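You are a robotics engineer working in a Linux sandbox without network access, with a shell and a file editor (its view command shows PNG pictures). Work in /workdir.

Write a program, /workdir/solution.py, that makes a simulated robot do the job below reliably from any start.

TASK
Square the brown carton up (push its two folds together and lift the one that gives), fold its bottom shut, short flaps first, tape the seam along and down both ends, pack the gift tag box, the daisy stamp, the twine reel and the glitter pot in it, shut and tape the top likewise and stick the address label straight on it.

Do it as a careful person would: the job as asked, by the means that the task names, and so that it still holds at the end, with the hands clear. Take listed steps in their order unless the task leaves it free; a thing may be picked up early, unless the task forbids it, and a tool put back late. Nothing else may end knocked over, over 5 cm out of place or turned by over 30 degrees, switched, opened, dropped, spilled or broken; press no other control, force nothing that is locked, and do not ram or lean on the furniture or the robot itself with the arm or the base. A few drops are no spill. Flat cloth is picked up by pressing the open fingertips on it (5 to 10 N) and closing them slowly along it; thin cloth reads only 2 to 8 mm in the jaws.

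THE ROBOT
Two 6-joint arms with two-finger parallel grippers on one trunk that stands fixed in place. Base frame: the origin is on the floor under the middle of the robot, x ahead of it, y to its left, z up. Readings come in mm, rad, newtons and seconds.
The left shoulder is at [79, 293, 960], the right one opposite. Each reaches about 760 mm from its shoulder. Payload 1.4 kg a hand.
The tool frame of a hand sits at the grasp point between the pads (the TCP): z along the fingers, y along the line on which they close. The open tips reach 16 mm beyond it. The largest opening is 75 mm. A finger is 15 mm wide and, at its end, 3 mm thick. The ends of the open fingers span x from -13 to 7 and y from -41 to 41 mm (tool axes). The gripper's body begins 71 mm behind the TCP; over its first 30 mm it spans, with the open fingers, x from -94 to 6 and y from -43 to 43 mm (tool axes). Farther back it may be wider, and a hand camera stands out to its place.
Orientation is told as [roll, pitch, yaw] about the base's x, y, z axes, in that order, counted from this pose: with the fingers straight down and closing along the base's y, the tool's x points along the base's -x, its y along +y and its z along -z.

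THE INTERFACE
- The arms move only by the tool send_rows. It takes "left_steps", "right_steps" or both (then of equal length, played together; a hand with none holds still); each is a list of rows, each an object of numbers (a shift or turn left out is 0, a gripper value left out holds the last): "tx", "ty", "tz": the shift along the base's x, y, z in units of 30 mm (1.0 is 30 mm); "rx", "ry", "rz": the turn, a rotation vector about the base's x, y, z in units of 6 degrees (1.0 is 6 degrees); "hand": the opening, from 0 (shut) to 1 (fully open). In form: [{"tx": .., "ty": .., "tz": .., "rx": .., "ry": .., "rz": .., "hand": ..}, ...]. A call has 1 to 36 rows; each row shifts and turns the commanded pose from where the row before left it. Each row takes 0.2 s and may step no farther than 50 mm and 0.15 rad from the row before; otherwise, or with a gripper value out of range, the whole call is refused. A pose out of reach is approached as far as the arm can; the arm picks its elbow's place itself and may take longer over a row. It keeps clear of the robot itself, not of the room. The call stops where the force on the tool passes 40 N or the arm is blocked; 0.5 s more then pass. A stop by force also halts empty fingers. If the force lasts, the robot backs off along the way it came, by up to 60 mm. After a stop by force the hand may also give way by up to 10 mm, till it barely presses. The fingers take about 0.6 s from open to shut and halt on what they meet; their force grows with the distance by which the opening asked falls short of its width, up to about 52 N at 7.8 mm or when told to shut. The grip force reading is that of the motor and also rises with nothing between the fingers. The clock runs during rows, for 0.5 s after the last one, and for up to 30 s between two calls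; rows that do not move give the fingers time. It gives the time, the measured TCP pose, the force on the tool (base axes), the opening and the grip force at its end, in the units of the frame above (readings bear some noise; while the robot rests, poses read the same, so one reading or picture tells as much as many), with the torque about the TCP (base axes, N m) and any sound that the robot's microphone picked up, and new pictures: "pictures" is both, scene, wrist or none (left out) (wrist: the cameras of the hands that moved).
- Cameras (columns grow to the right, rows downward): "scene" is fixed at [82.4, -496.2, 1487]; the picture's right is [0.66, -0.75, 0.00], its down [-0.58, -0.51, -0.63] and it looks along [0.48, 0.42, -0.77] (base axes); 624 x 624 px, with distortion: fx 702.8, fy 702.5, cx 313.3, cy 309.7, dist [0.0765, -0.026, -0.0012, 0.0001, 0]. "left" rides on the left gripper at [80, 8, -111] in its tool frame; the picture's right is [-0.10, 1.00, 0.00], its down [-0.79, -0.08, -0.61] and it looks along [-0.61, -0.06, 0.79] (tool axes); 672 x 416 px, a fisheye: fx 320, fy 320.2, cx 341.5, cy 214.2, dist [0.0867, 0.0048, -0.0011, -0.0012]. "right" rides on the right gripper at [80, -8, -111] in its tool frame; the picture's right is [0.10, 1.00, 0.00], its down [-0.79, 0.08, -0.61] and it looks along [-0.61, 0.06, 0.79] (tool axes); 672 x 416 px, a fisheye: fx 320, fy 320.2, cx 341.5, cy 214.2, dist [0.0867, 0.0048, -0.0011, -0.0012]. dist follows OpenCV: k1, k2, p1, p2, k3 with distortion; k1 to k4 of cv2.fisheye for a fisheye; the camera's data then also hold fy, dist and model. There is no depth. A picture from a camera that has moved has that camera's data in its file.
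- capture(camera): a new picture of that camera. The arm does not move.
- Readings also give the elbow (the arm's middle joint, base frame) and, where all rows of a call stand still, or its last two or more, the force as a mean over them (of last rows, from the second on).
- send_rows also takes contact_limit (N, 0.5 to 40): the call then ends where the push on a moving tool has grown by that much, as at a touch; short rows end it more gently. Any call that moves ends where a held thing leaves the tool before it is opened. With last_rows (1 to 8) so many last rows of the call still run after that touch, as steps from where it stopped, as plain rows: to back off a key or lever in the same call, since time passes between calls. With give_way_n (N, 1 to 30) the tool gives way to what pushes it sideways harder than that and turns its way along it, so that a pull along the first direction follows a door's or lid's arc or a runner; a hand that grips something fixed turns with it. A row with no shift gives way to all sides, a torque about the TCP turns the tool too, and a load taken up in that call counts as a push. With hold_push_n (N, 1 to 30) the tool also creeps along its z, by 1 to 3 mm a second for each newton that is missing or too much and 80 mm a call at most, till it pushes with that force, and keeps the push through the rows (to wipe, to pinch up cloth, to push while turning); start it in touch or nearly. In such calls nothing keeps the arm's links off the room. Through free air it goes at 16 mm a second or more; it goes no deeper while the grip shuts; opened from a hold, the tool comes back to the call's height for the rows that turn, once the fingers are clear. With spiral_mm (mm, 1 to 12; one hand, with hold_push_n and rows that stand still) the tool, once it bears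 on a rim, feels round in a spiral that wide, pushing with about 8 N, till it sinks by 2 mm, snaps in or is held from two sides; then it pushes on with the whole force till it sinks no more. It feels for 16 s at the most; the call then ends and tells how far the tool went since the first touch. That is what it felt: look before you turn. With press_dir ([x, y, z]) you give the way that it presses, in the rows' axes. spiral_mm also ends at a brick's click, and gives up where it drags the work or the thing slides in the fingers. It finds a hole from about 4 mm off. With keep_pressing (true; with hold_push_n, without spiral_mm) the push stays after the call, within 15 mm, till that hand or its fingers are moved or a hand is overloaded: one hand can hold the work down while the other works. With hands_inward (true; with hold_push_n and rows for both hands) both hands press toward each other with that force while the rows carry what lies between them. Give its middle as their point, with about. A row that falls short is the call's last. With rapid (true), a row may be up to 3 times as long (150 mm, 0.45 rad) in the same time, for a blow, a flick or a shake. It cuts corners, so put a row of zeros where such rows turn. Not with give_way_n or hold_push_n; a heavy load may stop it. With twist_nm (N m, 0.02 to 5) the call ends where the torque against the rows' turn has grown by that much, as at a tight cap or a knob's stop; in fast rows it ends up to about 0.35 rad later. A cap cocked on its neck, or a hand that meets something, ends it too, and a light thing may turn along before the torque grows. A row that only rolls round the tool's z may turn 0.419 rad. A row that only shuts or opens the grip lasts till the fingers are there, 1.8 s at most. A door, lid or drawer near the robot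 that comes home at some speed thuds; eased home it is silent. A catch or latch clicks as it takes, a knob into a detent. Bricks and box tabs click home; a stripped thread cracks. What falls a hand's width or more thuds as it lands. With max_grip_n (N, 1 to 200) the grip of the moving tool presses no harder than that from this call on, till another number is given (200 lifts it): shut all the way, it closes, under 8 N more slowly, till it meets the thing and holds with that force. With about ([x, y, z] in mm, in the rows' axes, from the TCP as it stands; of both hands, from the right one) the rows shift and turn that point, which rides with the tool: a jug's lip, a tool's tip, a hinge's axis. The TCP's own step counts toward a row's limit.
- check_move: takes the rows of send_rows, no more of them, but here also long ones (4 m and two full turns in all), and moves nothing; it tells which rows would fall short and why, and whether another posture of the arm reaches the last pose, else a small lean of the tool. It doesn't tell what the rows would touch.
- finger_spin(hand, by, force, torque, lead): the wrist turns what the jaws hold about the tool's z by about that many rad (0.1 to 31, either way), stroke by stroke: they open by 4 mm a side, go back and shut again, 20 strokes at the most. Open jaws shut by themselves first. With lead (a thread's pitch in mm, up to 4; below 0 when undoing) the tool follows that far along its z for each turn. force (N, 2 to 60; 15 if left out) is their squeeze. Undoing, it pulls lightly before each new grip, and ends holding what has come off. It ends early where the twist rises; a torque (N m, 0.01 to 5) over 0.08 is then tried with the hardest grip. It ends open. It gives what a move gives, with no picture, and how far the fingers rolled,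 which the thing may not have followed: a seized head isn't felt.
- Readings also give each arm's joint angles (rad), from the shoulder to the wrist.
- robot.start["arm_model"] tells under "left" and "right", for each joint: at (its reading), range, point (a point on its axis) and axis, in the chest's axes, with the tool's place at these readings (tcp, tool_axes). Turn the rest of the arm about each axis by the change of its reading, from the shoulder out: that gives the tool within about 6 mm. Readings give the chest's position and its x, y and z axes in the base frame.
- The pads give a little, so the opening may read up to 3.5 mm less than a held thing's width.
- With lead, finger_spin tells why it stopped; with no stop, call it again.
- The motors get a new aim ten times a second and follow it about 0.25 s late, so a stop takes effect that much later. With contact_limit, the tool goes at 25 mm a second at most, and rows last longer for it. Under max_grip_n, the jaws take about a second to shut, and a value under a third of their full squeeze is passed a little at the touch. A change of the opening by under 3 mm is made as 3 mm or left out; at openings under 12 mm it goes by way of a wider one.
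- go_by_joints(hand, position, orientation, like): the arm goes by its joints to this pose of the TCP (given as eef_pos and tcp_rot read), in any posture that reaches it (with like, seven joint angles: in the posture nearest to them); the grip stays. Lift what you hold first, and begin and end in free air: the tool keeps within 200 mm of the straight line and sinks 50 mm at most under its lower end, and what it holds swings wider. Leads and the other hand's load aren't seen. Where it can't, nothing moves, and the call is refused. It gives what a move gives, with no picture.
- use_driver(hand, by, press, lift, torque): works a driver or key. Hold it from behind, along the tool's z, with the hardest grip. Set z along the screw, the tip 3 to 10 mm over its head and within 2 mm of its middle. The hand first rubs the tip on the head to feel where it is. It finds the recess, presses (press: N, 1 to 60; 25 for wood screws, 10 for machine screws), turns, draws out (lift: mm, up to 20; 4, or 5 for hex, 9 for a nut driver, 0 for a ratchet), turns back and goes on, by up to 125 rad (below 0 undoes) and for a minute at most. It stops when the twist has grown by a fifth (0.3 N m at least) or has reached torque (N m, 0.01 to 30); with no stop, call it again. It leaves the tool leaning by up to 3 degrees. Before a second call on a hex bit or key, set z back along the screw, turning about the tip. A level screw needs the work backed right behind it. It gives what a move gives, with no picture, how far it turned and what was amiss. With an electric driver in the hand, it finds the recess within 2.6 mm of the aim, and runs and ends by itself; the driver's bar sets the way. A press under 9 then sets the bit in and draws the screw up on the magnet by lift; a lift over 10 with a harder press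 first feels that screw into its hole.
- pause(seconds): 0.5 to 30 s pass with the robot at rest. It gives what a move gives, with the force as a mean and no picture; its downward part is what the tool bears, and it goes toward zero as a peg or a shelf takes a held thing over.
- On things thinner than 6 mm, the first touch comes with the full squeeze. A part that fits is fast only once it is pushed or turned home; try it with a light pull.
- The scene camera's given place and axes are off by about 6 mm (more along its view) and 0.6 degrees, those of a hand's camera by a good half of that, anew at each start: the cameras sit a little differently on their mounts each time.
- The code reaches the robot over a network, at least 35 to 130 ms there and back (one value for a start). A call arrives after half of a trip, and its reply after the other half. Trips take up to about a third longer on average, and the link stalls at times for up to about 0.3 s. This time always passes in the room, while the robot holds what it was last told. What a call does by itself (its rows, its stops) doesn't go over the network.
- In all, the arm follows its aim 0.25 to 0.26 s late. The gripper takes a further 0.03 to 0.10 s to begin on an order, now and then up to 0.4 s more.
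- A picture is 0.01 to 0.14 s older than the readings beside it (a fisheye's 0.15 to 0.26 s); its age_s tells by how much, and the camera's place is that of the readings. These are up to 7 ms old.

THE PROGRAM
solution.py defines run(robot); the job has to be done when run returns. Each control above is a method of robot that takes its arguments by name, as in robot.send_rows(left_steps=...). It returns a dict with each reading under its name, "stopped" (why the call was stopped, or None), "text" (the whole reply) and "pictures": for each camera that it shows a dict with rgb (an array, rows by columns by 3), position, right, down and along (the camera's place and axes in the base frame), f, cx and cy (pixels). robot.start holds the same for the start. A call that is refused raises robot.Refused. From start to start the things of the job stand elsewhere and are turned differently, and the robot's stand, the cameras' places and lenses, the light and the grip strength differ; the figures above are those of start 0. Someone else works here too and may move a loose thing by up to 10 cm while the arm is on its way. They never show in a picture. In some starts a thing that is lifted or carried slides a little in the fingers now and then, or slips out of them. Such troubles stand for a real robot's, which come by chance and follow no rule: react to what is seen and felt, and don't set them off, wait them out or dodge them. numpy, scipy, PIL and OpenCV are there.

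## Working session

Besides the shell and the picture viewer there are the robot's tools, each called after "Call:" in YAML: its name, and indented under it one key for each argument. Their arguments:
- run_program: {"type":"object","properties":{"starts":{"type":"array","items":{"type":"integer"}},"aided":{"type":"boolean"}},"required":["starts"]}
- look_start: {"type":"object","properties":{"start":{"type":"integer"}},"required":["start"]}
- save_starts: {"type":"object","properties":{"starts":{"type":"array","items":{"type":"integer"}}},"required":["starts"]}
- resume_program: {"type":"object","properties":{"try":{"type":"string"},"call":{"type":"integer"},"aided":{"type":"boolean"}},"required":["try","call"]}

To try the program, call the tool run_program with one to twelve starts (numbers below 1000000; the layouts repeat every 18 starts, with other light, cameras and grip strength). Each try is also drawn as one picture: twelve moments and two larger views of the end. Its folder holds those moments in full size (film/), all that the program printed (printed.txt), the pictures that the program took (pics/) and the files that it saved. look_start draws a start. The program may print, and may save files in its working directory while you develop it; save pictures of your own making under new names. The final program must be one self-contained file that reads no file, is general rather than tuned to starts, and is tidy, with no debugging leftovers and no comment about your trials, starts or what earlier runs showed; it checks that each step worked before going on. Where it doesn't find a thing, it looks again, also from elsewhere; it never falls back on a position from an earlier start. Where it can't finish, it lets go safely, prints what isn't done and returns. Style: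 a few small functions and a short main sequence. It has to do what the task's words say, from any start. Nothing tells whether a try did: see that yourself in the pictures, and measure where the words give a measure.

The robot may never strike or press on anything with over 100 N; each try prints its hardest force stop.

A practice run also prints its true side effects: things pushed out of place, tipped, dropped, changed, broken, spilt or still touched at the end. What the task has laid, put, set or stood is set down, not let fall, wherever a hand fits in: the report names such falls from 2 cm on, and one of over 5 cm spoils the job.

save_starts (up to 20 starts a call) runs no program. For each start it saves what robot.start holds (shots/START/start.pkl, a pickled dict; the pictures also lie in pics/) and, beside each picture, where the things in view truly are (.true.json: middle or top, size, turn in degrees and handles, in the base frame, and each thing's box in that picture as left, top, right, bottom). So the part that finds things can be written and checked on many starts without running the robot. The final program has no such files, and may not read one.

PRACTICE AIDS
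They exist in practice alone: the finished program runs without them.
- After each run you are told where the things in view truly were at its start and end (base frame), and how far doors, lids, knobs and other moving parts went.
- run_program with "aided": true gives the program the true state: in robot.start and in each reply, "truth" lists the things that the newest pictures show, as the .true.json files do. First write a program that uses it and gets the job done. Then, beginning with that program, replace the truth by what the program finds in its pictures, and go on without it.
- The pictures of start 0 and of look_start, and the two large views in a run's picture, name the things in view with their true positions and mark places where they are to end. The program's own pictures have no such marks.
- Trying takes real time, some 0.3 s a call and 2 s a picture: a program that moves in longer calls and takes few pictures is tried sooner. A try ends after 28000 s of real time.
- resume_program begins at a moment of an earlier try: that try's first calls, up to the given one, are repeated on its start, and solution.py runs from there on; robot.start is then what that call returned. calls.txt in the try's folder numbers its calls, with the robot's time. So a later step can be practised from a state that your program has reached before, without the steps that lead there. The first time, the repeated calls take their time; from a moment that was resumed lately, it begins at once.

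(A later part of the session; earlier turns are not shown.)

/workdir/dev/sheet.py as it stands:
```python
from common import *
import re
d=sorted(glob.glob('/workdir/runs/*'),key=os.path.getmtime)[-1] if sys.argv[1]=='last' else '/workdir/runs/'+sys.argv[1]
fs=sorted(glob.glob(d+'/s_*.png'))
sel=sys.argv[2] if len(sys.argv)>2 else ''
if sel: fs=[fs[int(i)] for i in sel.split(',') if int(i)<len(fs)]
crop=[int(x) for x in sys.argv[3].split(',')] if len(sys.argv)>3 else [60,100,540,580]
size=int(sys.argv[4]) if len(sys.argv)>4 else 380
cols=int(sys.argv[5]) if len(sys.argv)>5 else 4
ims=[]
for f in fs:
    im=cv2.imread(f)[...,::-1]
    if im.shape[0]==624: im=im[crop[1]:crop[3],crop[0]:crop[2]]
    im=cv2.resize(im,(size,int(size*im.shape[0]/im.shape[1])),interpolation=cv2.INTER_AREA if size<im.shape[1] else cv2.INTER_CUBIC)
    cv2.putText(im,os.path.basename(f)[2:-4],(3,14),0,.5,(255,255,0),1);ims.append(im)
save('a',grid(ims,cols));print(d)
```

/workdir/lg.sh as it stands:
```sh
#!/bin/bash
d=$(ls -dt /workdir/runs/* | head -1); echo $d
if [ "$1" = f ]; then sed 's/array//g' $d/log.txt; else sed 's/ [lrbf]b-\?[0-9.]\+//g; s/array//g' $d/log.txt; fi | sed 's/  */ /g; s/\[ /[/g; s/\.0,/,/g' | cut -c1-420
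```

```bash
cd /workdir; ls; ls src dev; wc -l src/*; cat build.sh go.sh
```

```text
__pycache__
build.sh
dev
go.sh
lg.sh
pics
runs
shots
solution.py
src
start0
truthtab.py
v
dev:
calres.pkl
calsets.pkl
common.py
d1.py
d2.py
d3.py
d4.py
dry.py
e1.py
e2.py
e3.py
e4.py
e5.py
e6.py
e7.py
e8.py
e_cal.py
fake.py
guns.pkl
harness.py
kfit.py
layouts.pkl
mats.pkl
sheet.py
t1.py
t10.py
t11.py
t12.py
t13.py
t14.py
t15.py
t16.py
t17.py
t18.py
t19.py
t2.py
t20.py
t21.py
t22.py
t23.py
t3.py
t30.py
t31.py
t32.py
t33.py
t34.py
t35.py
t36.py
t37.py
t38.py
t4.py
t40.py
t41.py
t5.py
t50.py
t51.py
t52.py
t53.py
t54.py
t55.py
t56.py
t57.py
t6.py
t7.py
t8.py
t9.py
trace.txt

src:
a_geom.py
b_arm.py
b_room.py
c_rig.py
d_mat.py
e_cal.py
e_find.py
f_a_model.py
f_b_see.py
f_c_fold.py
g_gun.py
h_pack.py
i_label.py
y_job.py
z_run.py
   150 src/a_geom.py
   163 src/b_arm.py
   186 src/b_room.py
   211 src/c_rig.py
   162 src/d_mat.py
    63 src/e_cal.py
   123 src/e_find.py
    49 src/f_a_model.py
   150 src/f_b_see.py
   263 src/f_c_fold.py
   161 src/g_gun.py
    94 src/h_pack.py
    63 src/i_label.py
   257 src/y_job.py
     9 src/z_run.py
  2104 total
#!/bin/bash
# usage: build.sh experiment [checkpoint file]
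cd /workdir; cat src/[a-y]*.py dev/harness.py $1 > solution.py
if [ -n "$2" ]; then echo "CK = '$(base64 -w0 $2)'" >> solution.py; grep "CHECKPOINT $(basename $2 .pkl | cut -c4-) " $(dirname $2)/log.txt; else echo "CK = ''" >> solution.py; fi
python3 -m py_compile solution.py
#!/bin/bash
# log of the last run, and its snapshots as one sheet
cd /workdir; d=$(ls -dt runs/*|head -1); grep -c "OUT OF" $d/log.txt; ./lg.sh ${F:-f} | grep -v "${V:-choose\|pair\|OUT OF}" | tail -${N:-60}; tail -3 $d/printed.txt
cd dev; python3 sheet.py last "$1" ${2:-60,100,540,580} ${3:-300} ${4:-4} >/dev/null 2>&1 || python3 -c "
import cv2,numpy as np;cv2.imwrite('/workdir/v/a.png',np.zeros((8,8,3),np.uint8))"
```

```bash
cd /workdir; cat src/a_geom.py src/b_arm.py src/b_room.py
```

```text
import copy
import itertools

import cv2
import numpy as np
from scipy import ndimage, stats
from scipy.optimize import least_squares
from scipy.spatial import cKDTree
from scipy.spatial.transform import Rotation

TABLE = 740.0
X, Y, Z = np.eye(3)
DOWN = np.diag([-1.0, 1.0, -1.0])


class Trouble(Exception):
    """A step could not be done."""


# ---------------------------------------------------------------- geometry

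def vec(*values):
    return np.array(values, float)


def unit(v):
    return v / np.linalg.norm(v, axis=-1, keepdims=True)


def turn(axis, degrees):
    """The rotation about an axis by one angle, or by each of many."""
    K, a = np.cross(np.eye(3), axis), np.radians(degrees)[..., None, None]
    return np.eye(3) + np.sin(a) * K + (1 - np.cos(a)) * (K @ K)


def rotvec(R):
    return Rotation.from_matrix(R).as_rotvec()


def pose(p=(0, 0, 0), R=np.eye(3)):
    T = np.zeros(np.broadcast_shapes(np.shape(p)[:-1], R.shape[:-2]) + (4, 4))
    T[..., :3, :3], T[..., :3, 3], T[..., 3, 3] = R, p, 1
    return T


def inv(T):
    return np.linalg.inv(T)


def apply(T, points):
    return np.asarray(points, float) @ T[:3, :3].T + T[:3, 3]


def nudge(six):
    """The small motion given by a shift (mm) and a rotation vector (rad)."""
    return pose(six[:3], Rotation.from_rotvec(six[3:6]).as_matrix())


def flat_pose(x, y, degrees, z=TABLE):
    return pose((x, y, z), turn(Z, degrees))


def heading(T):
    return np.degrees(np.arctan2(T[1, 0], T[0, 0]))


def wrap(degrees, period=360):
    return (degrees + period / 2) % period - period / 2


def between(A, B, share):
    R = Rotation.from_rotvec(share * rotvec(B[:3, :3] @ A[:3, :3].T)).as_matrix() @ A[:3, :3]
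    return pose(A[:3, 3] + share * (B[:3, 3] - A[:3, 3]), R)


def slide(start, goal, shares):
    return np.array([between(start, goal, share) for share in shares])


def gap(A, B):
    """Distance (mm) and angle (degrees) from one pose to another."""
    return vec(np.linalg.norm(B[:3, 3] - A[:3, 3]), np.degrees(np.linalg.norm(rotvec(B[:3, :3] @ A[:3, :3].T))))


def within(A, B, mm, degrees):
    return (gap(A, B) < (mm, degrees)).all()


class View:
    """A picture with the lens and the place of its camera."""

    def __init__(self, picture, T=None, gains=1):
        self.rgb = picture["rgb"]
        self.tint(gains)
        self.focal = vec(picture["f"], picture["fy"])
        self.centre = vec(picture["cx"], picture["cy"])
        self.dist = np.array(picture["dist"], float)
        self.fisheye = picture["model"] == "fisheye"
        axes = np.column_stack([picture[k] for k in ("right", "down", "along")])
        self.told = pose(picture["position"], Rotation.from_matrix(axes).as_matrix())
        self.T = self.told if T is None else T
        self.clear = np.ones(self.rgb.shape[:2], np.float32)

    def tint(self, gains):
        self.rgb = np.clip(self.rgb * np.float32(gains), 0, 255).astype(np.uint8)

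    def cover(self, centres, radii):
        """Marks the parts of the picture that these balls hide."""
        for pixel, size in zip(self.project(centres), radii * self.focal[0] / np.linalg.norm(centres - self.T[:3, 3], axis=1)):
            cv2.circle(self.clear, tuple(map(int, pixel)), int(size), 0, -1)

    def project(self, points, T=None):
        """Pixels of points; those behind the camera land far outside the picture."""
        p = apply(inv(self.T if T is None else T), points)
        x, y, z = p[..., 0], p[..., 1], p[..., 2]
        k = self.dist
        if self.fisheye:
            r = np.hypot(x, y) + 1e-9
            a = np.arctan2(r, z)
            s = a * (1 + k[0] * a**2 + k[1] * a**4 + k[2] * a**6 + k[3] * a**8) / r
            u, v, seen = x * s, y * s, a < 1.35
        else:
            x, y = x / np.maximum(z, 1), y / np.maximum(z, 1)
            r2 = x * x + y * y
            s = 1 + k[0] * r2 + k[1] * r2**2 + k[4] * r2**3
            u = x * s + 2 * k[2] * x * y + k[3] * (r2 + 2 * x * x)
            v = y * s + k[2] * (r2 + 2 * y * y) + 2 * k[3] * x * y
            seen = r2 < 1.2
        return np.where(seen[..., None], np.stack([u, v], -1) * self.focal + self.centre, -9999.0)

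    def rays(self, pixels):
        K = vec(self.focal[0], 0, self.centre[0], 0, self.focal[1], self.centre[1], 0, 0, 1).reshape(3, 3)
        undistort = cv2.fisheye.undistortPoints if self.fisheye else cv2.undistortPoints
        xy = undistort(np.asarray(pixels, float).reshape(-1, 1, 2), K, self.dist).reshape(-1, 2)
        return unit(np.column_stack([xy, np.ones(len(xy))])) @ self.T[:3, :3].T

    def at_height(self, pixels, z):
        d = self.rays(pixels)
        return self.T[:3, 3] + d * ((z - self.T[2, 3]) / d[:, 2:])

    def sample(self, image, points, T=None):
        px = self.project(points, T).astype(np.float32)
        px = px.reshape(px.shape[0], -1, 2)
        out = cv2.remap(image, px[..., 0], px[..., 1], cv2.INTER_LINEAR)
        return out.reshape(np.shape(points)[:-1] + image.shape[2:])

    def rectify(self, image, plane, xs, ys):
        """The image as it falls on the x-y plane of a frame: rows follow ys, columns xs."""
        gx, gy = np.meshgrid(xs, ys)
        return self.sample(image, apply(plane, np.stack([gx, gy, 0 * gx], -1)))


# ---------------------------------------------------------------- arms

LINKS = vec([0, 0, 0], [20, 0, 0], [0, 0, 264], [245, 0, 60], [74, 0, 0], [0, 0, 0])
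AXES = vec(Z, Y, Y, Y, Z, X)
FLANGE = pose((166.3, 0, -44), vec([0, 0, 1], [0, 1, 0], [-1, 0, 0]))
LOW = vec(-2.5, -1.536, -1.536, -1.536, -1.536, -2.06)
HIGH = vec(2.5, 2.06, 1.483, 1.536, 1.536, 2.06)
MASSES = vec(0, 1.3, 0.9, 0.46, 0.35, 0.8)
CENTRES = vec([0, 0, 0], [0, 0, 132], [125, 0, 55], [60, 0, 0], [10, 0, 0], [80, 0, 0])
SAG = np.radians([0.07, 0.07, 0.06, 0.3, 0.45, 0.45])
STIFFNESS = vec(80, 80, 80, 10, 10, 10)
FRICTION = np.radians([0.22, 0.55, 0.4, 0.4, 0.35, 0.35])
TIP = vec(-3, 0, 16)
# Spread of an arm's unknowns: joint offsets, camera mount, stand, sag.
SPREAD = np.r_[np.radians([0.4, 0.4, 0.4, 2.5, 2.5, 2.5]), [2.5] * 3, [0.005] * 3, 15, 15, 3, 0.001, 0.001, 0.006, SAG * 0.3]


class Arm:
    """One arm: its kinematics, the errors of its readings and the pose that it was last told."""

    def __init__(self, side):
        self.side = side
        self.sign = 1 if side == "right" else -1
        self.base = vec(60, -300 * self.sign, 960)
        self.aim = None
        self.opening = 1.0
        self.errors, self.gains = np.zeros(len(SPREAD)), 1
        self.goal, self.push, self.slack = None, np.zeros(3), np.zeros(6)
        self.unload()

    def unload(self):
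        """Forgets what the hand holds: its name, the grip on it, where it was taken, the balls that cover it and its weight."""
        self.load = self.grip = self.taken_at = None
        self.held, self.weight, self.weight_at, self.point = np.zeros((0, 4)), 0.0, TIP, TIP

    def read(self, reply):
        def get(name):
            return np.array(reply[f"{self.side}_{name}"], float)

        self.reading = pose(get("eef_pos"), Rotation.from_euler("xyz", get("tcp_rot")).as_matrix() @ DOWN)
        self.force, self.width = get("wrist_force"), float(get("gripper_width"))
        q = get("joint angles")
        self.q = vec(self.sign * q[0], q[1], q[3] - np.pi / 2, q[4], self.sign * (np.pi / 2 - q[5]), self.sign * q[6])
        if self.aim is None:
            self.aim = self.goal = self.reading
            self.wanted = self.q

    def frames(self, q):
        """The poses of the six links and of the tool."""
        out = [pose(self.base)]
        for k in range(6):
            out.append(out[-1] @ pose(LINKS[k], turn(AXES[k], np.degrees(q[..., k]))))
        return out[1:] + [out[-1] @ FLANGE]

    def joints(self, T):
        """Joint angles for tool poses, and their least distance from a limit (negative: out of reach)."""
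        W = T @ inv(FLANGE)
        x, y, z = np.moveaxis(W[..., :3, 3] - self.base, -1, 0)
        yaw = np.arctan2(y, x)
        R = turn(Z, -np.degrees(yaw)) @ W[..., :3, :3]
        swing = np.arcsin(np.clip(R[..., 1, 0], -1, 1))
        pitch = (np.arctan2(-R[..., 2, 0], R[..., 0, 0]) + np.pi / 2) % (2 * np.pi) - np.pi / 2
        roll = np.arctan2(-R[..., 1, 2], R[..., 1, 1])
        r, h = np.hypot(x, y) - 20 - 74 * np.cos(pitch), z + 74 * np.sin(pitch)
        upper, fore, span = 264.0, np.hypot(245, 60), np.hypot(r, h)
        bend = np.arccos(np.clip((span**2 - upper**2 - fore**2) / (2 * upper * fore), -1, 1))
        shoulder = np.arctan2(r, h) - np.arctan2(fore * np.sin(bend), upper + fore * np.cos(bend))
        elbow = bend - np.arctan2(245, 60)
        q = np.stack([yaw, shoulder, elbow, pitch - shoulder - elbow, swing, roll], -1)
        low, high = LOW + np.maximum(self.errors[:6], 0), HIGH + np.minimum(self.errors[:6], 0)
        return q, np.minimum(np.minimum(q - low, high - q).min(-1), (upper + fore - 2 - span) / 100)

    def weight_torques(self, q):
        frames = np.array(self.frames(q)[:6])
        centres = np.einsum("nij,nj->ni", frames[:, :3, :3], CENTRES) + frames[:, :3, 3]
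        outer = np.triu(np.ones((6, 6))) * MASSES
        moments = outer @ centres - outer.sum(1)[:, None] * frames[:, :3, 3]
        return np.einsum("ni,nij,nj->n", np.cross(moments, -0.00981 * Z), frames[:, :3, :3], AXES)

    def true(self, told=None, errors=None):
        """Where the tool really is when it reads the pose told."""
        e = self.errors if errors is None else errors
        q = self.joints(self.reading if told is None else told)[0]
        T = self.frames(q + e[:6] + (SAG + e[18:]) * self.weight_torques(q))[-1]
        return pose(self.base) @ nudge(e[12:18]) @ pose(-self.base) @ T

    def told(self, T):
        """The reading at which the tool really has the pose T."""
        told = T
        for _ in range(3):
            told = told @ inv(self.true(told)) @ T
        return told

    def torques(self, q):
        """The joint torques (N m) that the push and the thing held ask for."""
        return (self.levers(q, self.point) @ self.push + self.levers(q, self.weight_at) @ Z * self.weight) / 1000

    def command(self, T, push):
        """The pose to tell, so that the soft joints bring the tool to T and it pushes there with this force."""
        q = self.joints(self.told(T))[0]
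        self.slack = np.clip(self.slack + 4 * (q - self.wanted), -FRICTION, FRICTION)
        self.goal, self.push, self.wanted = T, push, q
        if push.any():
            self.push = push * min(self.strength(q, unit(push)) / np.linalg.norm(push), 1)
        return self.frames(q + self.slack + self.torques(q) * (1 / STIFFNESS + SAG))[-1]

    def levers(self, q, point):
        """How a point of the tool moves (mm) as each joint turns."""
        frames = np.stack(self.frames(q), -3)
        axes = np.einsum("...nij,nj->...ni", frames[..., :6, :3, :3], AXES)
        return np.cross(axes, (frames[..., 6:, :3, :3] @ point + frames[..., 6:, :3, 3]) - frames[..., :6, :3, 3])

    def strength(self, q, way):
        """The hardest push (N) for which the hand does not trail its command so far that the arm counts as blocked."""
        turns = self.levers(q, self.point) @ way * (1 / STIFFNESS + SAG) / 1000
        give = np.linalg.norm(np.einsum("...n,...ni->...i", turns, self.levers(q, np.zeros(3))), axis=-1)
        return 68 / np.maximum(give - 2.5, 2.3)

    def accept(self):
        """Takes the place at which the hand has come to rest in free air as the one that was asked for."""
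        self.goal, self.push = self.now(), np.zeros(3)
        self.wanted = self.joints(self.told(self.goal))[0]
        self.aim = self.command(self.goal, self.push)

    def now(self):
        """Where the tool really is, with the give of the links under its load."""
        return self.true(self.frames(self.q - SAG * self.torques(self.q))[-1])

    def lag(self):
        """How far the working point is short of its goal, and the further push that would take it there."""
        levers = self.levers(self.q, self.point)
        short = apply(self.goal, self.point) - apply(self.now(), self.point)
        return short, np.linalg.solve(levers.T * (1 / STIFFNESS + SAG) @ levers / 1000 + np.eye(3), short)

    def camera(self, view, reading, errors=None):
        e = self.errors if errors is None else errors
        return self.true(reading, e) @ inv(reading) @ view.told @ nudge(e[6:12])

    def margin(self, T):
        return self.joints(T)[1]

    def bearing(self, p):
        return np.degrees(np.arctan2(p[1] - self.base[1], p[0] - self.base[0]))


def facing(along, camera_side):
    """The tool's axes with the fingers along one direction and the camera on the given side."""
    z = unit(vec(*along))
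    x = unit(camera_side - z * (z @ camera_side))
    return np.column_stack([x, np.cross(z, x), z])


def tip_at(point, R):
    return pose(point - R @ TIP, R)


def touch(points, normals, R):
    """Poses in which the end of the shut fingers lies on surfaces, and how steeply the fingers' sides rise from them."""
    x, y, z = np.moveaxis(np.einsum("...ij,...i->...j", R, normals), -1, 0)
    corner = np.stack([10 * np.tanh(5 * x), 3 * np.tanh(5 * y), 0 * z], -1)
    return tip_at(points + np.einsum("...ij,...j->...i", R, corner), R), -z - 0.75 * np.maximum(x, 0) - 0.2 * np.abs(y)


# ---------------------------------------------------------------- keeping clear

# Balls (x, y, z, radius) that cover the arm: one open finger, the hand, the wrist and the two long links.
FINGER = vec([-7, 2, 13, 3], [3, 2, 13, 3], [-13, 3, 3, 4], [2, 3, 3, 5], [-21, 5, -9, 6], [1, 5, -9, 6], [-10, 6, -16, 7],
             [-33, 7, -25, 8], [-1, 7, -25, 8], [-18, 8, -32, 9], [-48, 10, -42, 11], [-3, 10, -42, 11], [-26, 12, -52, 13],
             [-80, 13, -62, 14], [-56, 14, -62, 15], [-6, 14, -62, 15])
HAND = vec(*[[x, y, -78, 18] for x in (-79, -44, -9) for y in (-30, 0, 30)], [-84, 0, -102, 16], [-44, 0, -108, 31], [-44, 0, -138, 31],
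           [0, 0, -124, 9], [20, 0, -124, 9], [40, 0, -124, 9], [60, 0, -124, 9], [87, 0, -123, 22])
WRIST = vec([0, 0, 0, 42], [45, 0, 10, 42], [55, 0, 65, 45])
FOREARM = vec([0, 0, 0, 50], [60, 0, 55, 40], [120, 0, 60, 38], [180, 0, 60, 38])
UPPER_ARM = vec([0, 0, 70, 45], [0, 0, 135, 45], [0, 0, 200, 45])

# Boxes (two corners each) that cover the things, each in its own frame. The table and the room have the mat's frame.
TABLE_EDGE = -245
SHAPES = {"table": [((TABLE_EDGE, -900, -200), (500, 640, 0))],
          "room": [((-1500, 630, -700), (700, 900, 1500)), ((70, 400, 0), (330, 630, 130)), ((130, -700, 0), (400, -430, 100))],
          "trunk": [((-300, -400, 0), (150, 400, 900)), ((-900, -900, 1380), (1200, 900, 1900))],
          "leaflet": [((0, -230, 0), (150, 230, 360))], "tray": [((-92, -92, 0), (92, 92, 14))],
          "feeder": [((-34, -62, -75), (88, 62, 1))], "label": [((-57, -38, -2), (0, 38, 3))],
          "gun": [((-153, -27, -29), (-20, -5, 16)), ((-15, -33, -29), (89, 64, 29)), ((80, -60, -29), (154, 30, 27))],
          "gift tag box": [((-35, -22.5, 0), (35, 22.5, 28))], "daisy stamp": [((-25, -18, 0), (25, 18, 25))],
          "twine reel": [((-20, -20, 0), (20, 20, 34))], "glitter pot": [((-18, -18, 0), (18, 18, 34))]}


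def balls(arm, q, opening=None):
    """Centres and radii of the balls that cover an arm and what it holds."""
    parts = {6: np.vstack([FINGER, FINGER * (1, -1, 1, 1), HAND, arm.held]), 3: WRIST, 2: FOREARM, 1: UPPER_ARM}
    frames = arm.frames(q)
    centres = [part[:, :3] @ np.swapaxes(frames[k][..., :3, :3], -1, -2) + frames[k][..., None, :3, 3] for k, part in parts.items()]
    apart = 37.5 * np.asarray(arm.opening if opening is None else opening)[..., None, None] * frames[6][..., None, :3, 1]
    centres[0][..., :32, :] += apart * np.repeat((1, -1), 16)[:, None]
    return np.concatenate(centres, -2), np.concatenate([part[:, 3] for part in parts.values()])


def block(T, low, high):
    """A box between two corners in a frame."""
    low, high = vec(*low), vec(*high)
    return inv(T @ pose((low + high) / 2)).astype(np.float32), np.abs(high - low).astype(np.float32) / 2


def blocks_of(name, T):
    return [block(T, low, high) for low, high in SHAPES[name]]


def distances(points, blocks):
    """Signed distance of each point from the nearest block."""
    points, least = points.astype(np.float32), np.float32(1e3)
    for T, half in blocks:
        beyond = np.abs(points @ np.swapaxes(T[..., :3, :3], -1, -2) + T[..., None, :3, 3]) - half
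        outside = np.maximum(beyond, 0)
        deepest = np.maximum(np.maximum(beyond[..., 0], beyond[..., 1]), beyond[..., 2])
        least = np.minimum(least, np.sqrt(np.einsum("...i,...i", outside, outside)) + np.minimum(deepest, 0))
    return least


def arm_blocks(arm, T=None, opening=None):
    """Blocks that cover an arm, for the other one to avoid."""
    frames = arm.frames(arm.joints(arm.goal if T is None else T)[0])
    wide = 37.5 * (arm.opening if opening is None else opening)
    return [block(frames[6], (-25, -wide - 8, -12), (8, wide + 8, 16)), block(frames[6], (-55, -wide - 20, -45), (8, wide + 20, -12)),
            block(frames[6], (-94, -wide - 30, -112), (8, wide + 30, -45)), block(frames[6], (-75, -30, -166), (-13, 30, -112)),
            block(frames[6], (-13, -20, -142), (105, 20, -104)), block(frames[3], (-38, -38, -38), (98, 38, 105)),
            block(frames[2], (-40, -38, 0), (245, 38, 98)), block(frames[1], (-45, -45, 0), (45, 45, 300))]


def room_left(arm, q, blocks, opening=None, touching=False):
    """The least gap between an arm and the blocks. At work, the fingertips may touch and the rest needs ever more room."""
    centres, radii = balls(arm, q, opening)
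    if touching:
        radii = radii + np.r_[np.tile(np.clip((4 - FINGER[:, 2]) * 0.1, -8, 6) - 12 * (FINGER[:, 2] > 0), 2), np.full(len(radii) - 32, 6)]
    return (distances(centres, blocks) - radii).min(-1)


def orientations(step=15):
    """Tool axes in all directions that point level or downward, each at all rolls."""
    leans = [turn(Z, spin) @ turn(Y, -lean) @ turn(Z, -spin) for lean in range(0, 106, step * 2 // 3)
             for spin in np.linspace(0, 360, int(360 / step * np.sin(np.radians(lean))) + 1, endpoint=False)]
    return (np.array(leans)[:, None] @ turn(Z, np.arange(0, 360, step)) @ DOWN).reshape(-1, 3, 3)


ORIENTATIONS = orientations()
DOWNWARD = ORIENTATIONS[ORIENTATIONS[:, 2, 2] < -0.3]
TURNS, NEIGHBOURS = cKDTree(DOWNWARD.reshape(-1, 9)).query(DOWNWARD.reshape(-1, 9), 19)
TURNS = 15 * TURNS**2


def rate(arm, paths, blocks, opening=None, touching=True):
    """Marks for paths (path, step, pose) by their distance from the joints' limits and from things: below 0 is no good."""
    q, margin = arm.joints(paths)
    marks = (margin.min(1) - 0.04) * 60
    marks[np.abs(np.diff(q, axis=1)).max((1, 2), initial=0) > 1.5] = -99
    good = marks > (0 if (marks > 1).sum() > 20 else -2)
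    marks[~good] -= 50
    if good.any():
        gaps = room_left(arm, q[good], blocks, opening, touching).min(1)
        worst = np.minimum(marks[good], gaps)
        marks[good] = np.where(worst < 0, worst, 1 / (1 / (np.abs(marks[good]) + 1e-3) + 1 / (np.abs(gaps) + 1e-3) + 0.05))
    return marks


def route(arm, goal, blocks, want=14):
    """Joint angles on a clear way from where the arm is to the goal: direct, or by one or two places in between."""
    start, end = arm.joints(arm.goal)[0], arm.joints(goal)[0]
    ends = room_left(arm, np.array([start, end]), blocks)
    shares, spread = np.linspace(0, 1, 17)[:, None], 0

    def clear(a, b):
        q = a[..., None, :] + shares * (b - a)[..., None, :]
        need = np.minimum(*[least - 2 + 40 * np.abs(q - at).max(-1) for least, at in zip(ends, (start, end))])
        return (room_left(arm, q, blocks) > np.minimum(need, want * (1 - spread))).all(-1)

    if clear(start, end):
        return [end]
    rng = np.random.default_rng(0)
    for spread in (0.1, 0.2, 0.3, 0.45, 0.6):
        hands = arm.frames(start + rng.choice((0, 0, 0.2, 0.5, 0.8, 1, 1), (240, 1)) * (end - start))[-1]
        lifts = rng.normal(0, 100 * spread, (240, 3)) + rng.random((240, 1)) * (120 + 300 * spread) * Z
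        turns = Rotation.from_rotvec(rng.normal(0, spread, (240, 3))).as_matrix()
        vias, margin = arm.joints(pose(lifts) @ hands @ pose(-60 * rng.random((240, 1)) * Z, turns))
        vias = vias[margin > 0.08]
        vias = vias[room_left(arm, vias, blocks) > want * (1 - spread)]
        firsts, lasts = vias[clear(start, vias)], vias[clear(vias, end)]
        ways = [(a, b) for a in firsts for b in lasts]
        ways.sort(key=lambda way: np.linalg.norm(np.diff([start, *way, end], axis=0) * (2, 2, 2, 1, 1, 0.5), axis=1).sum())
        for a, b in ways[:80]:
            if clear(a, b):
                return [a, b, end]
    raise Trouble(f"the {arm.side} arm found no clear way")


# A plan is (merit, mark, path): the mark tells how much room the path leaves, the merit also counts what it costs.

def best(arm, paths, blocks, opening, cost=0):
    """The plan for the best of many paths for a hand at work."""
    marks = rate(arm, paths, blocks, opening)
    merits = np.where(marks > 0, 100 + marks - cost, marks - np.asarray(cost) / 10)
    k = np.argmax(merits)
    return merits[k], marks[k], paths[k]


def cheapest(costs, stiffness):
    """The total cost and the chain of neighbouring tool axes, one a step, that costs least."""
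    totals, sources = costs[:, 0], []
    for cost in costs.T[1:]:
        ways = totals[NEIGHBOURS] + stiffness * TURNS
        sources.append(np.take_along_axis(NEIGHBOURS, ways.argmin(1)[:, None], 1)[:, 0])
        totals = ways.min(1) + cost
    chosen = [totals.argmin()]
    for source in reversed(sources):
        chosen.insert(0, source[chosen[0]])
    return totals.min(), chosen


def smoothest(arm, poses, blocks, opening, costs, stiffness=1):
    """The plan that takes at each step one of the poses (axes, step), keeping clear and turning little."""
    steps = np.arange(poses.shape[1])
    blocks = [[(T[k] if T.ndim > 2 else T, half) for T, half in blocks] for k in steps]
    marks = np.column_stack([rate(arm, poses[:, k:k + 1], blocks[k], opening) for k in steps])
    costs = costs + np.where(marks > 0, 10 / (np.abs(marks) + 0.5), 30 - 20 * marks)
    for _ in range(25):
        total, chosen = cheapest(costs, stiffness)
        path, marked = poses[chosen, steps], marks[chosen, steps]
        turns = {k: rate(arm, slide(poses[chosen[k - 1], k], path[k], (0.3, 0.7))[None], blocks[k], opening)[0] for k in steps[1:] if chosen[k] != chosen[k - 1]}
        cuts = [k for k, mark in turns.items() if mark < 0.7 * marked[k - 1:k + 1].min()]
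        if not cuts or marked.min() < -3:
            break
        for k in cuts:
            costs[chosen[k - 1:k + 1], (k - 1, k)] += 2
    return 100 - total - 10 * len(cuts), min([*marked, *turns.values()]), path


def near(wanted, degrees):
    """The tool axes within an angle of the wanted ones, and how far off each is."""
    offs = np.degrees(np.linalg.norm(rotvec(ORIENTATIONS @ wanted.T), axis=1))
    return np.concatenate([[wanted], ORIENTATIONS[offs < degrees]]), np.r_[0, offs[offs < degrees]]


def weakness(arm, T, push, way=-Z):
    """By how many newtons a hand in these poses falls short of pushing so hard."""
    return np.maximum(push - arm.strength(arm.joints(T)[0], way), 0)


def lifted(T):
    return pose(40 * Z) @ T @ pose(-20 * Z)
```

```bash
cd /workdir; cat src/c_rig.py
```

```text
# ---------------------------------------------------------------- moving

def row(A, B, opening):
    step = [*(B[:3, 3] - A[:3, 3]) / 30, *np.degrees(rotvec(B[:3, :3] @ A[:3, :3].T)) / 6, opening]
    return dict(zip(("tx", "ty", "tz", "rx", "ry", "rz", "hand"), map(float, step)))


def with_push(goal):
    return goal if isinstance(goal, tuple) else (goal, np.zeros(3))


class Rig:
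    """The robot with both arms, and what it knows of the room."""

    def __init__(self, robot):
        self.robot = robot
        self.left, self.right = self.arms = Arm("left"), Arm("right")
        self.mat = self.scene_camera = self.carton = None
        self.places, self.packed, self.sounds = {}, {}, ""
        self.least, self.gains = -2.5, 1
        self.take(robot.start)

    def take(self, reply):
        self.reply = reply
        self.sounds += "".join(line for line in reply["text"].splitlines() if line.startswith("heard:"))
        for arm in self.arms:
            arm.read(reply)

    def expect(self, fact, otherwise):
        if not fact:
            raise Trouble(otherwise)

    def adopt(self, arm, merit, mark, path):
        """The path of a plan, if it leaves room enough."""
        note("plan", arm.side, round(merit, 1), round(mark, 1))
        if mark < self.least:
            raise Trouble(f"the {arm.side} hand cannot get at its work")
        return path

    def choose(self, arm, paths, things, opening, cost=0, but=()):
        return self.adopt(arm, *best(arm, paths, self.fixtures(*things, but=but), opening, cost))

    def either(self, plans):
        """The arm that has the better plan, and its path."""
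        arm = max(plans, key=lambda arm: plans[arm][0])
        return arm, self.adopt(arm, *plans[arm])

    def play(self, tracks, **options):
        """Sends poses, one a row, for one or both arms. Returns why it was stopped, if it was."""
        rows = {arm: [] for arm in tracks}
        for poses in zip(*tracks.values()):
            n = int(np.max([gap(arm.aim, T) / vec(48, 8.3) for arm, T in zip(tracks, poses)])) + 1
            for arm, T in zip(tracks, poses):
                rows[arm] += [row(between(arm.aim, T, k / n), between(arm.aim, T, (k + 1) / n), arm.opening) for k in range(n)]
                arm.aim = T
        for first in range(0, len(rows[arm]), 36):
            self.take(self.robot.send_rows(**{arm.side + "_steps": rows[arm][first:first + 36] for arm in tracks}, **options))
            if self.reply["stopped"]:
                note("STOPPED", self.reply["stopped"])
                for arm in self.arms:
                    arm.push = np.zeros(3)
                    arm.accept()
                    arm.aim = arm.reading
                return self.reply["stopped"]
        return None

    def follow(self, paths, speed=30, **options):
        """Moves arms through true poses, each alone or with the force to push with, at speed mm a row."""
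        tracks = {arm: [] for arm in paths}
        for goals in zip(*[map(with_push, path) for path in paths.values()]):
            far = np.max([(*gap(arm.goal, T), np.linalg.norm(push - arm.push)) for arm, (T, push) in zip(paths, goals)], axis=0)
            n = int(max(far[0] / speed, far[1] / min(speed / 3, 6.5), far[2] / 3)) + 1
            for arm, (T, push) in zip(paths, goals):
                start, before = arm.goal, arm.push
                tracks[arm] += [arm.command(between(start, T, k / n), before + (push - before) * k / n) for k in range(1, n + 1)]
        return self.play(tracks, **options)

    def go(self, paths, speed=30, **options):
        """Like follow, where a stop means that something went wrong."""
        stopped = self.follow(paths, speed, **options)
        self.expect(not stopped, f"a hand was stopped: {stopped}")

    def move(self, goals, speed=30, within=None):
        """Moves hands through free air, and goes on correcting till they are within so many mm."""
        for _ in range(4):
            self.go({arm: [T] for arm, T in goals.items()}, speed)
            for arm in goals:
                arm.accept()
            if not within or all(gap(arm.goal, T)[0] < within for arm, T in goals.items()):
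                break

    def work(self, paths, speed=10, within=5, most=7):
        """Follows paths of (pose, push) against a resistance, mending each push by up to so many newtons as the hand lags."""
        extras = {arm: np.zeros(3) for arm in paths}
        for goals in zip(*paths.values()):
            for attempt in range(3):
                stopped = self.follow({arm: [(T, push + extras[arm])] for arm, (T, push) in zip(paths, goals)}, speed)
                self.expect(attempt < 2 or not stopped, f"a hand was stopped at work: {stopped}")
                lags = {arm: arm.lag() for arm in paths}
                for arm, (_, more) in lags.items():
                    extras[arm] = (extras[arm] + 0.8 * more) / max(np.linalg.norm(extras[arm] + 0.8 * more) / most, 1) * (not stopped)
                if not stopped and all(np.linalg.norm(short) < within for short, _ in lags.values()):
                    break
            brief(self, *[x for arm in paths for x in (arm.side[0], lags[arm][0], arm.push)])

    def other(self, arm):
        return self.arms[arm is self.left]

    def fixtures(self, *things, but=()):
        """The blocks of the room, with these further ones."""
        return [part for name, T in self.places.items() if name not in but for part in blocks_of(name, T)] + list(things)

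    def around(self, arm, *things):
        """All that an arm has to keep clear of on its way: the room, the carton, the other arm and these blocks."""
        return self.fixtures(*arm_blocks(self.other(arm)), *(self.carton.blocks() if self.carton else ()), *things)

    def travel(self, arm, goal, things=(), speed=40, within=None):
        """Takes a hand to a pose by a clear way."""
        q, path = arm.joints(arm.goal)[0], []
        for via in route(arm, goal, self.around(arm, *things)):
            count = int(np.abs(via - q).max() / 0.04) + 1
            poses = arm.frames(q + (via - q) * np.linspace(0, 1, count + 1)[1:, None])[-1]
            for T, following in zip(poses, [*poses[1:], None]):
                far = following is None or gap(path[-1] if path else arm.goal, following) / vec(speed, 6.5)
                if np.max(far) >= 1:
                    path.append(T)
            q = via
        self.go({arm: path}, speed)
        arm.accept()
        if within and gap(arm.goal, goal)[0] > within:
            self.move({arm: goal}, within=within)

    def grip(self, openings, rows=3, **options):
        for arm, opening in openings.items():
            arm.opening = opening
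        self.play({arm: [arm.aim] * rows for arm in openings}, **options)

    def wait(self, seconds):
        self.take(self.robot.pause(seconds=seconds))

    def park(self, *arms):
        self.move({arm: pose((270, -arm.sign * 300, 1010), turn(Y, -15) @ DOWN) for arm in arms}, speed=45)

    def rest(self, *arms):
        """Takes hands out of the way: to the clear place that lies farthest to their own side."""
        for arm in arms:
            poses = np.array([pose(arm.base, turn(Z, -arm.sign * out)) @ pose((220, 0, 70), turn(Y, -20) @ DOWN) for out in range(60, -21, -10)])
            goal = poses[np.argmax(np.minimum(room_left(arm, arm.joints(poses)[0], self.around(arm)), 40))]
            if not within(arm.goal, goal, 30, 10):
                self.travel(arm, goal)

    def look(self, arm=None):
        """A picture of the scene camera or of a hand's camera, with the arms marked in it."""
        if arm is None:
            view = View(self.robot.capture(camera="scene")["pictures"]["scene"], self.scene_camera, self.gains)
        else:
            self.wait(0.5)
            view = View(self.robot.capture(camera=arm.side)["pictures"][arm.side], gains=arm.gains)
            view.T = arm.camera(view, arm.reading)
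        for each in self.arms:
            centres, radii = balls(each, each.joints(each.now())[0], each.width / 75)
            apart = np.linalg.norm(centres - view.T[:3, 3], axis=1) > 3 * radii + 45
            view.cover(centres[apart], radii[apart] + (1 if each is arm else 5))
        return view


class Rehearsal(Rig):
    """A copy of the rig that only imagines its moves, and keeps the worst mark of its plans."""

    def __init__(self, rig, least):
        vars(self).update(copy.deepcopy({**vars(rig), "robot": None, "reply": None}), least=least, worst=99)

    def adopt(self, arm, merit, mark, path):
        self.worst = min(self.worst, mark)
        return super().adopt(arm, merit, mark, path)

    def follow(self, paths, *_, **__):
        for arm, path in paths.items():
            arm.goal = with_push(path[-1])[0]

    def move(self, goals, *_, **__):
        self.follow({arm: [T] for arm, T in goals.items()})

    def travel(self, arm, goal, things=(), **_):
        route(arm, goal, self.around(arm, *things))
        arm.goal = goal

    def skip(self, *_, **__):
        pass

    work = follow
    play = wait = expect = skip


def rehearsed(rig, options, step, enough=1.5):
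    """The first of the options with which a step goes well in thought, or else the one with which it goes best."""
    least, chosen = rig.least + 1, None
    for option in options:
        trial = Rehearsal(rig, least)
        try:
            step(trial, option)
        except Trouble:
            continue
        least, chosen = trial.worst, option
        if least > enough:
            break
    rig.expect(chosen is not None, "there is no place where the hands can do the work")
    note("rehearsed", step.__name__, [k for k, option in enumerate(options) if option is chosen], round(least, 1))
    return chosen
```

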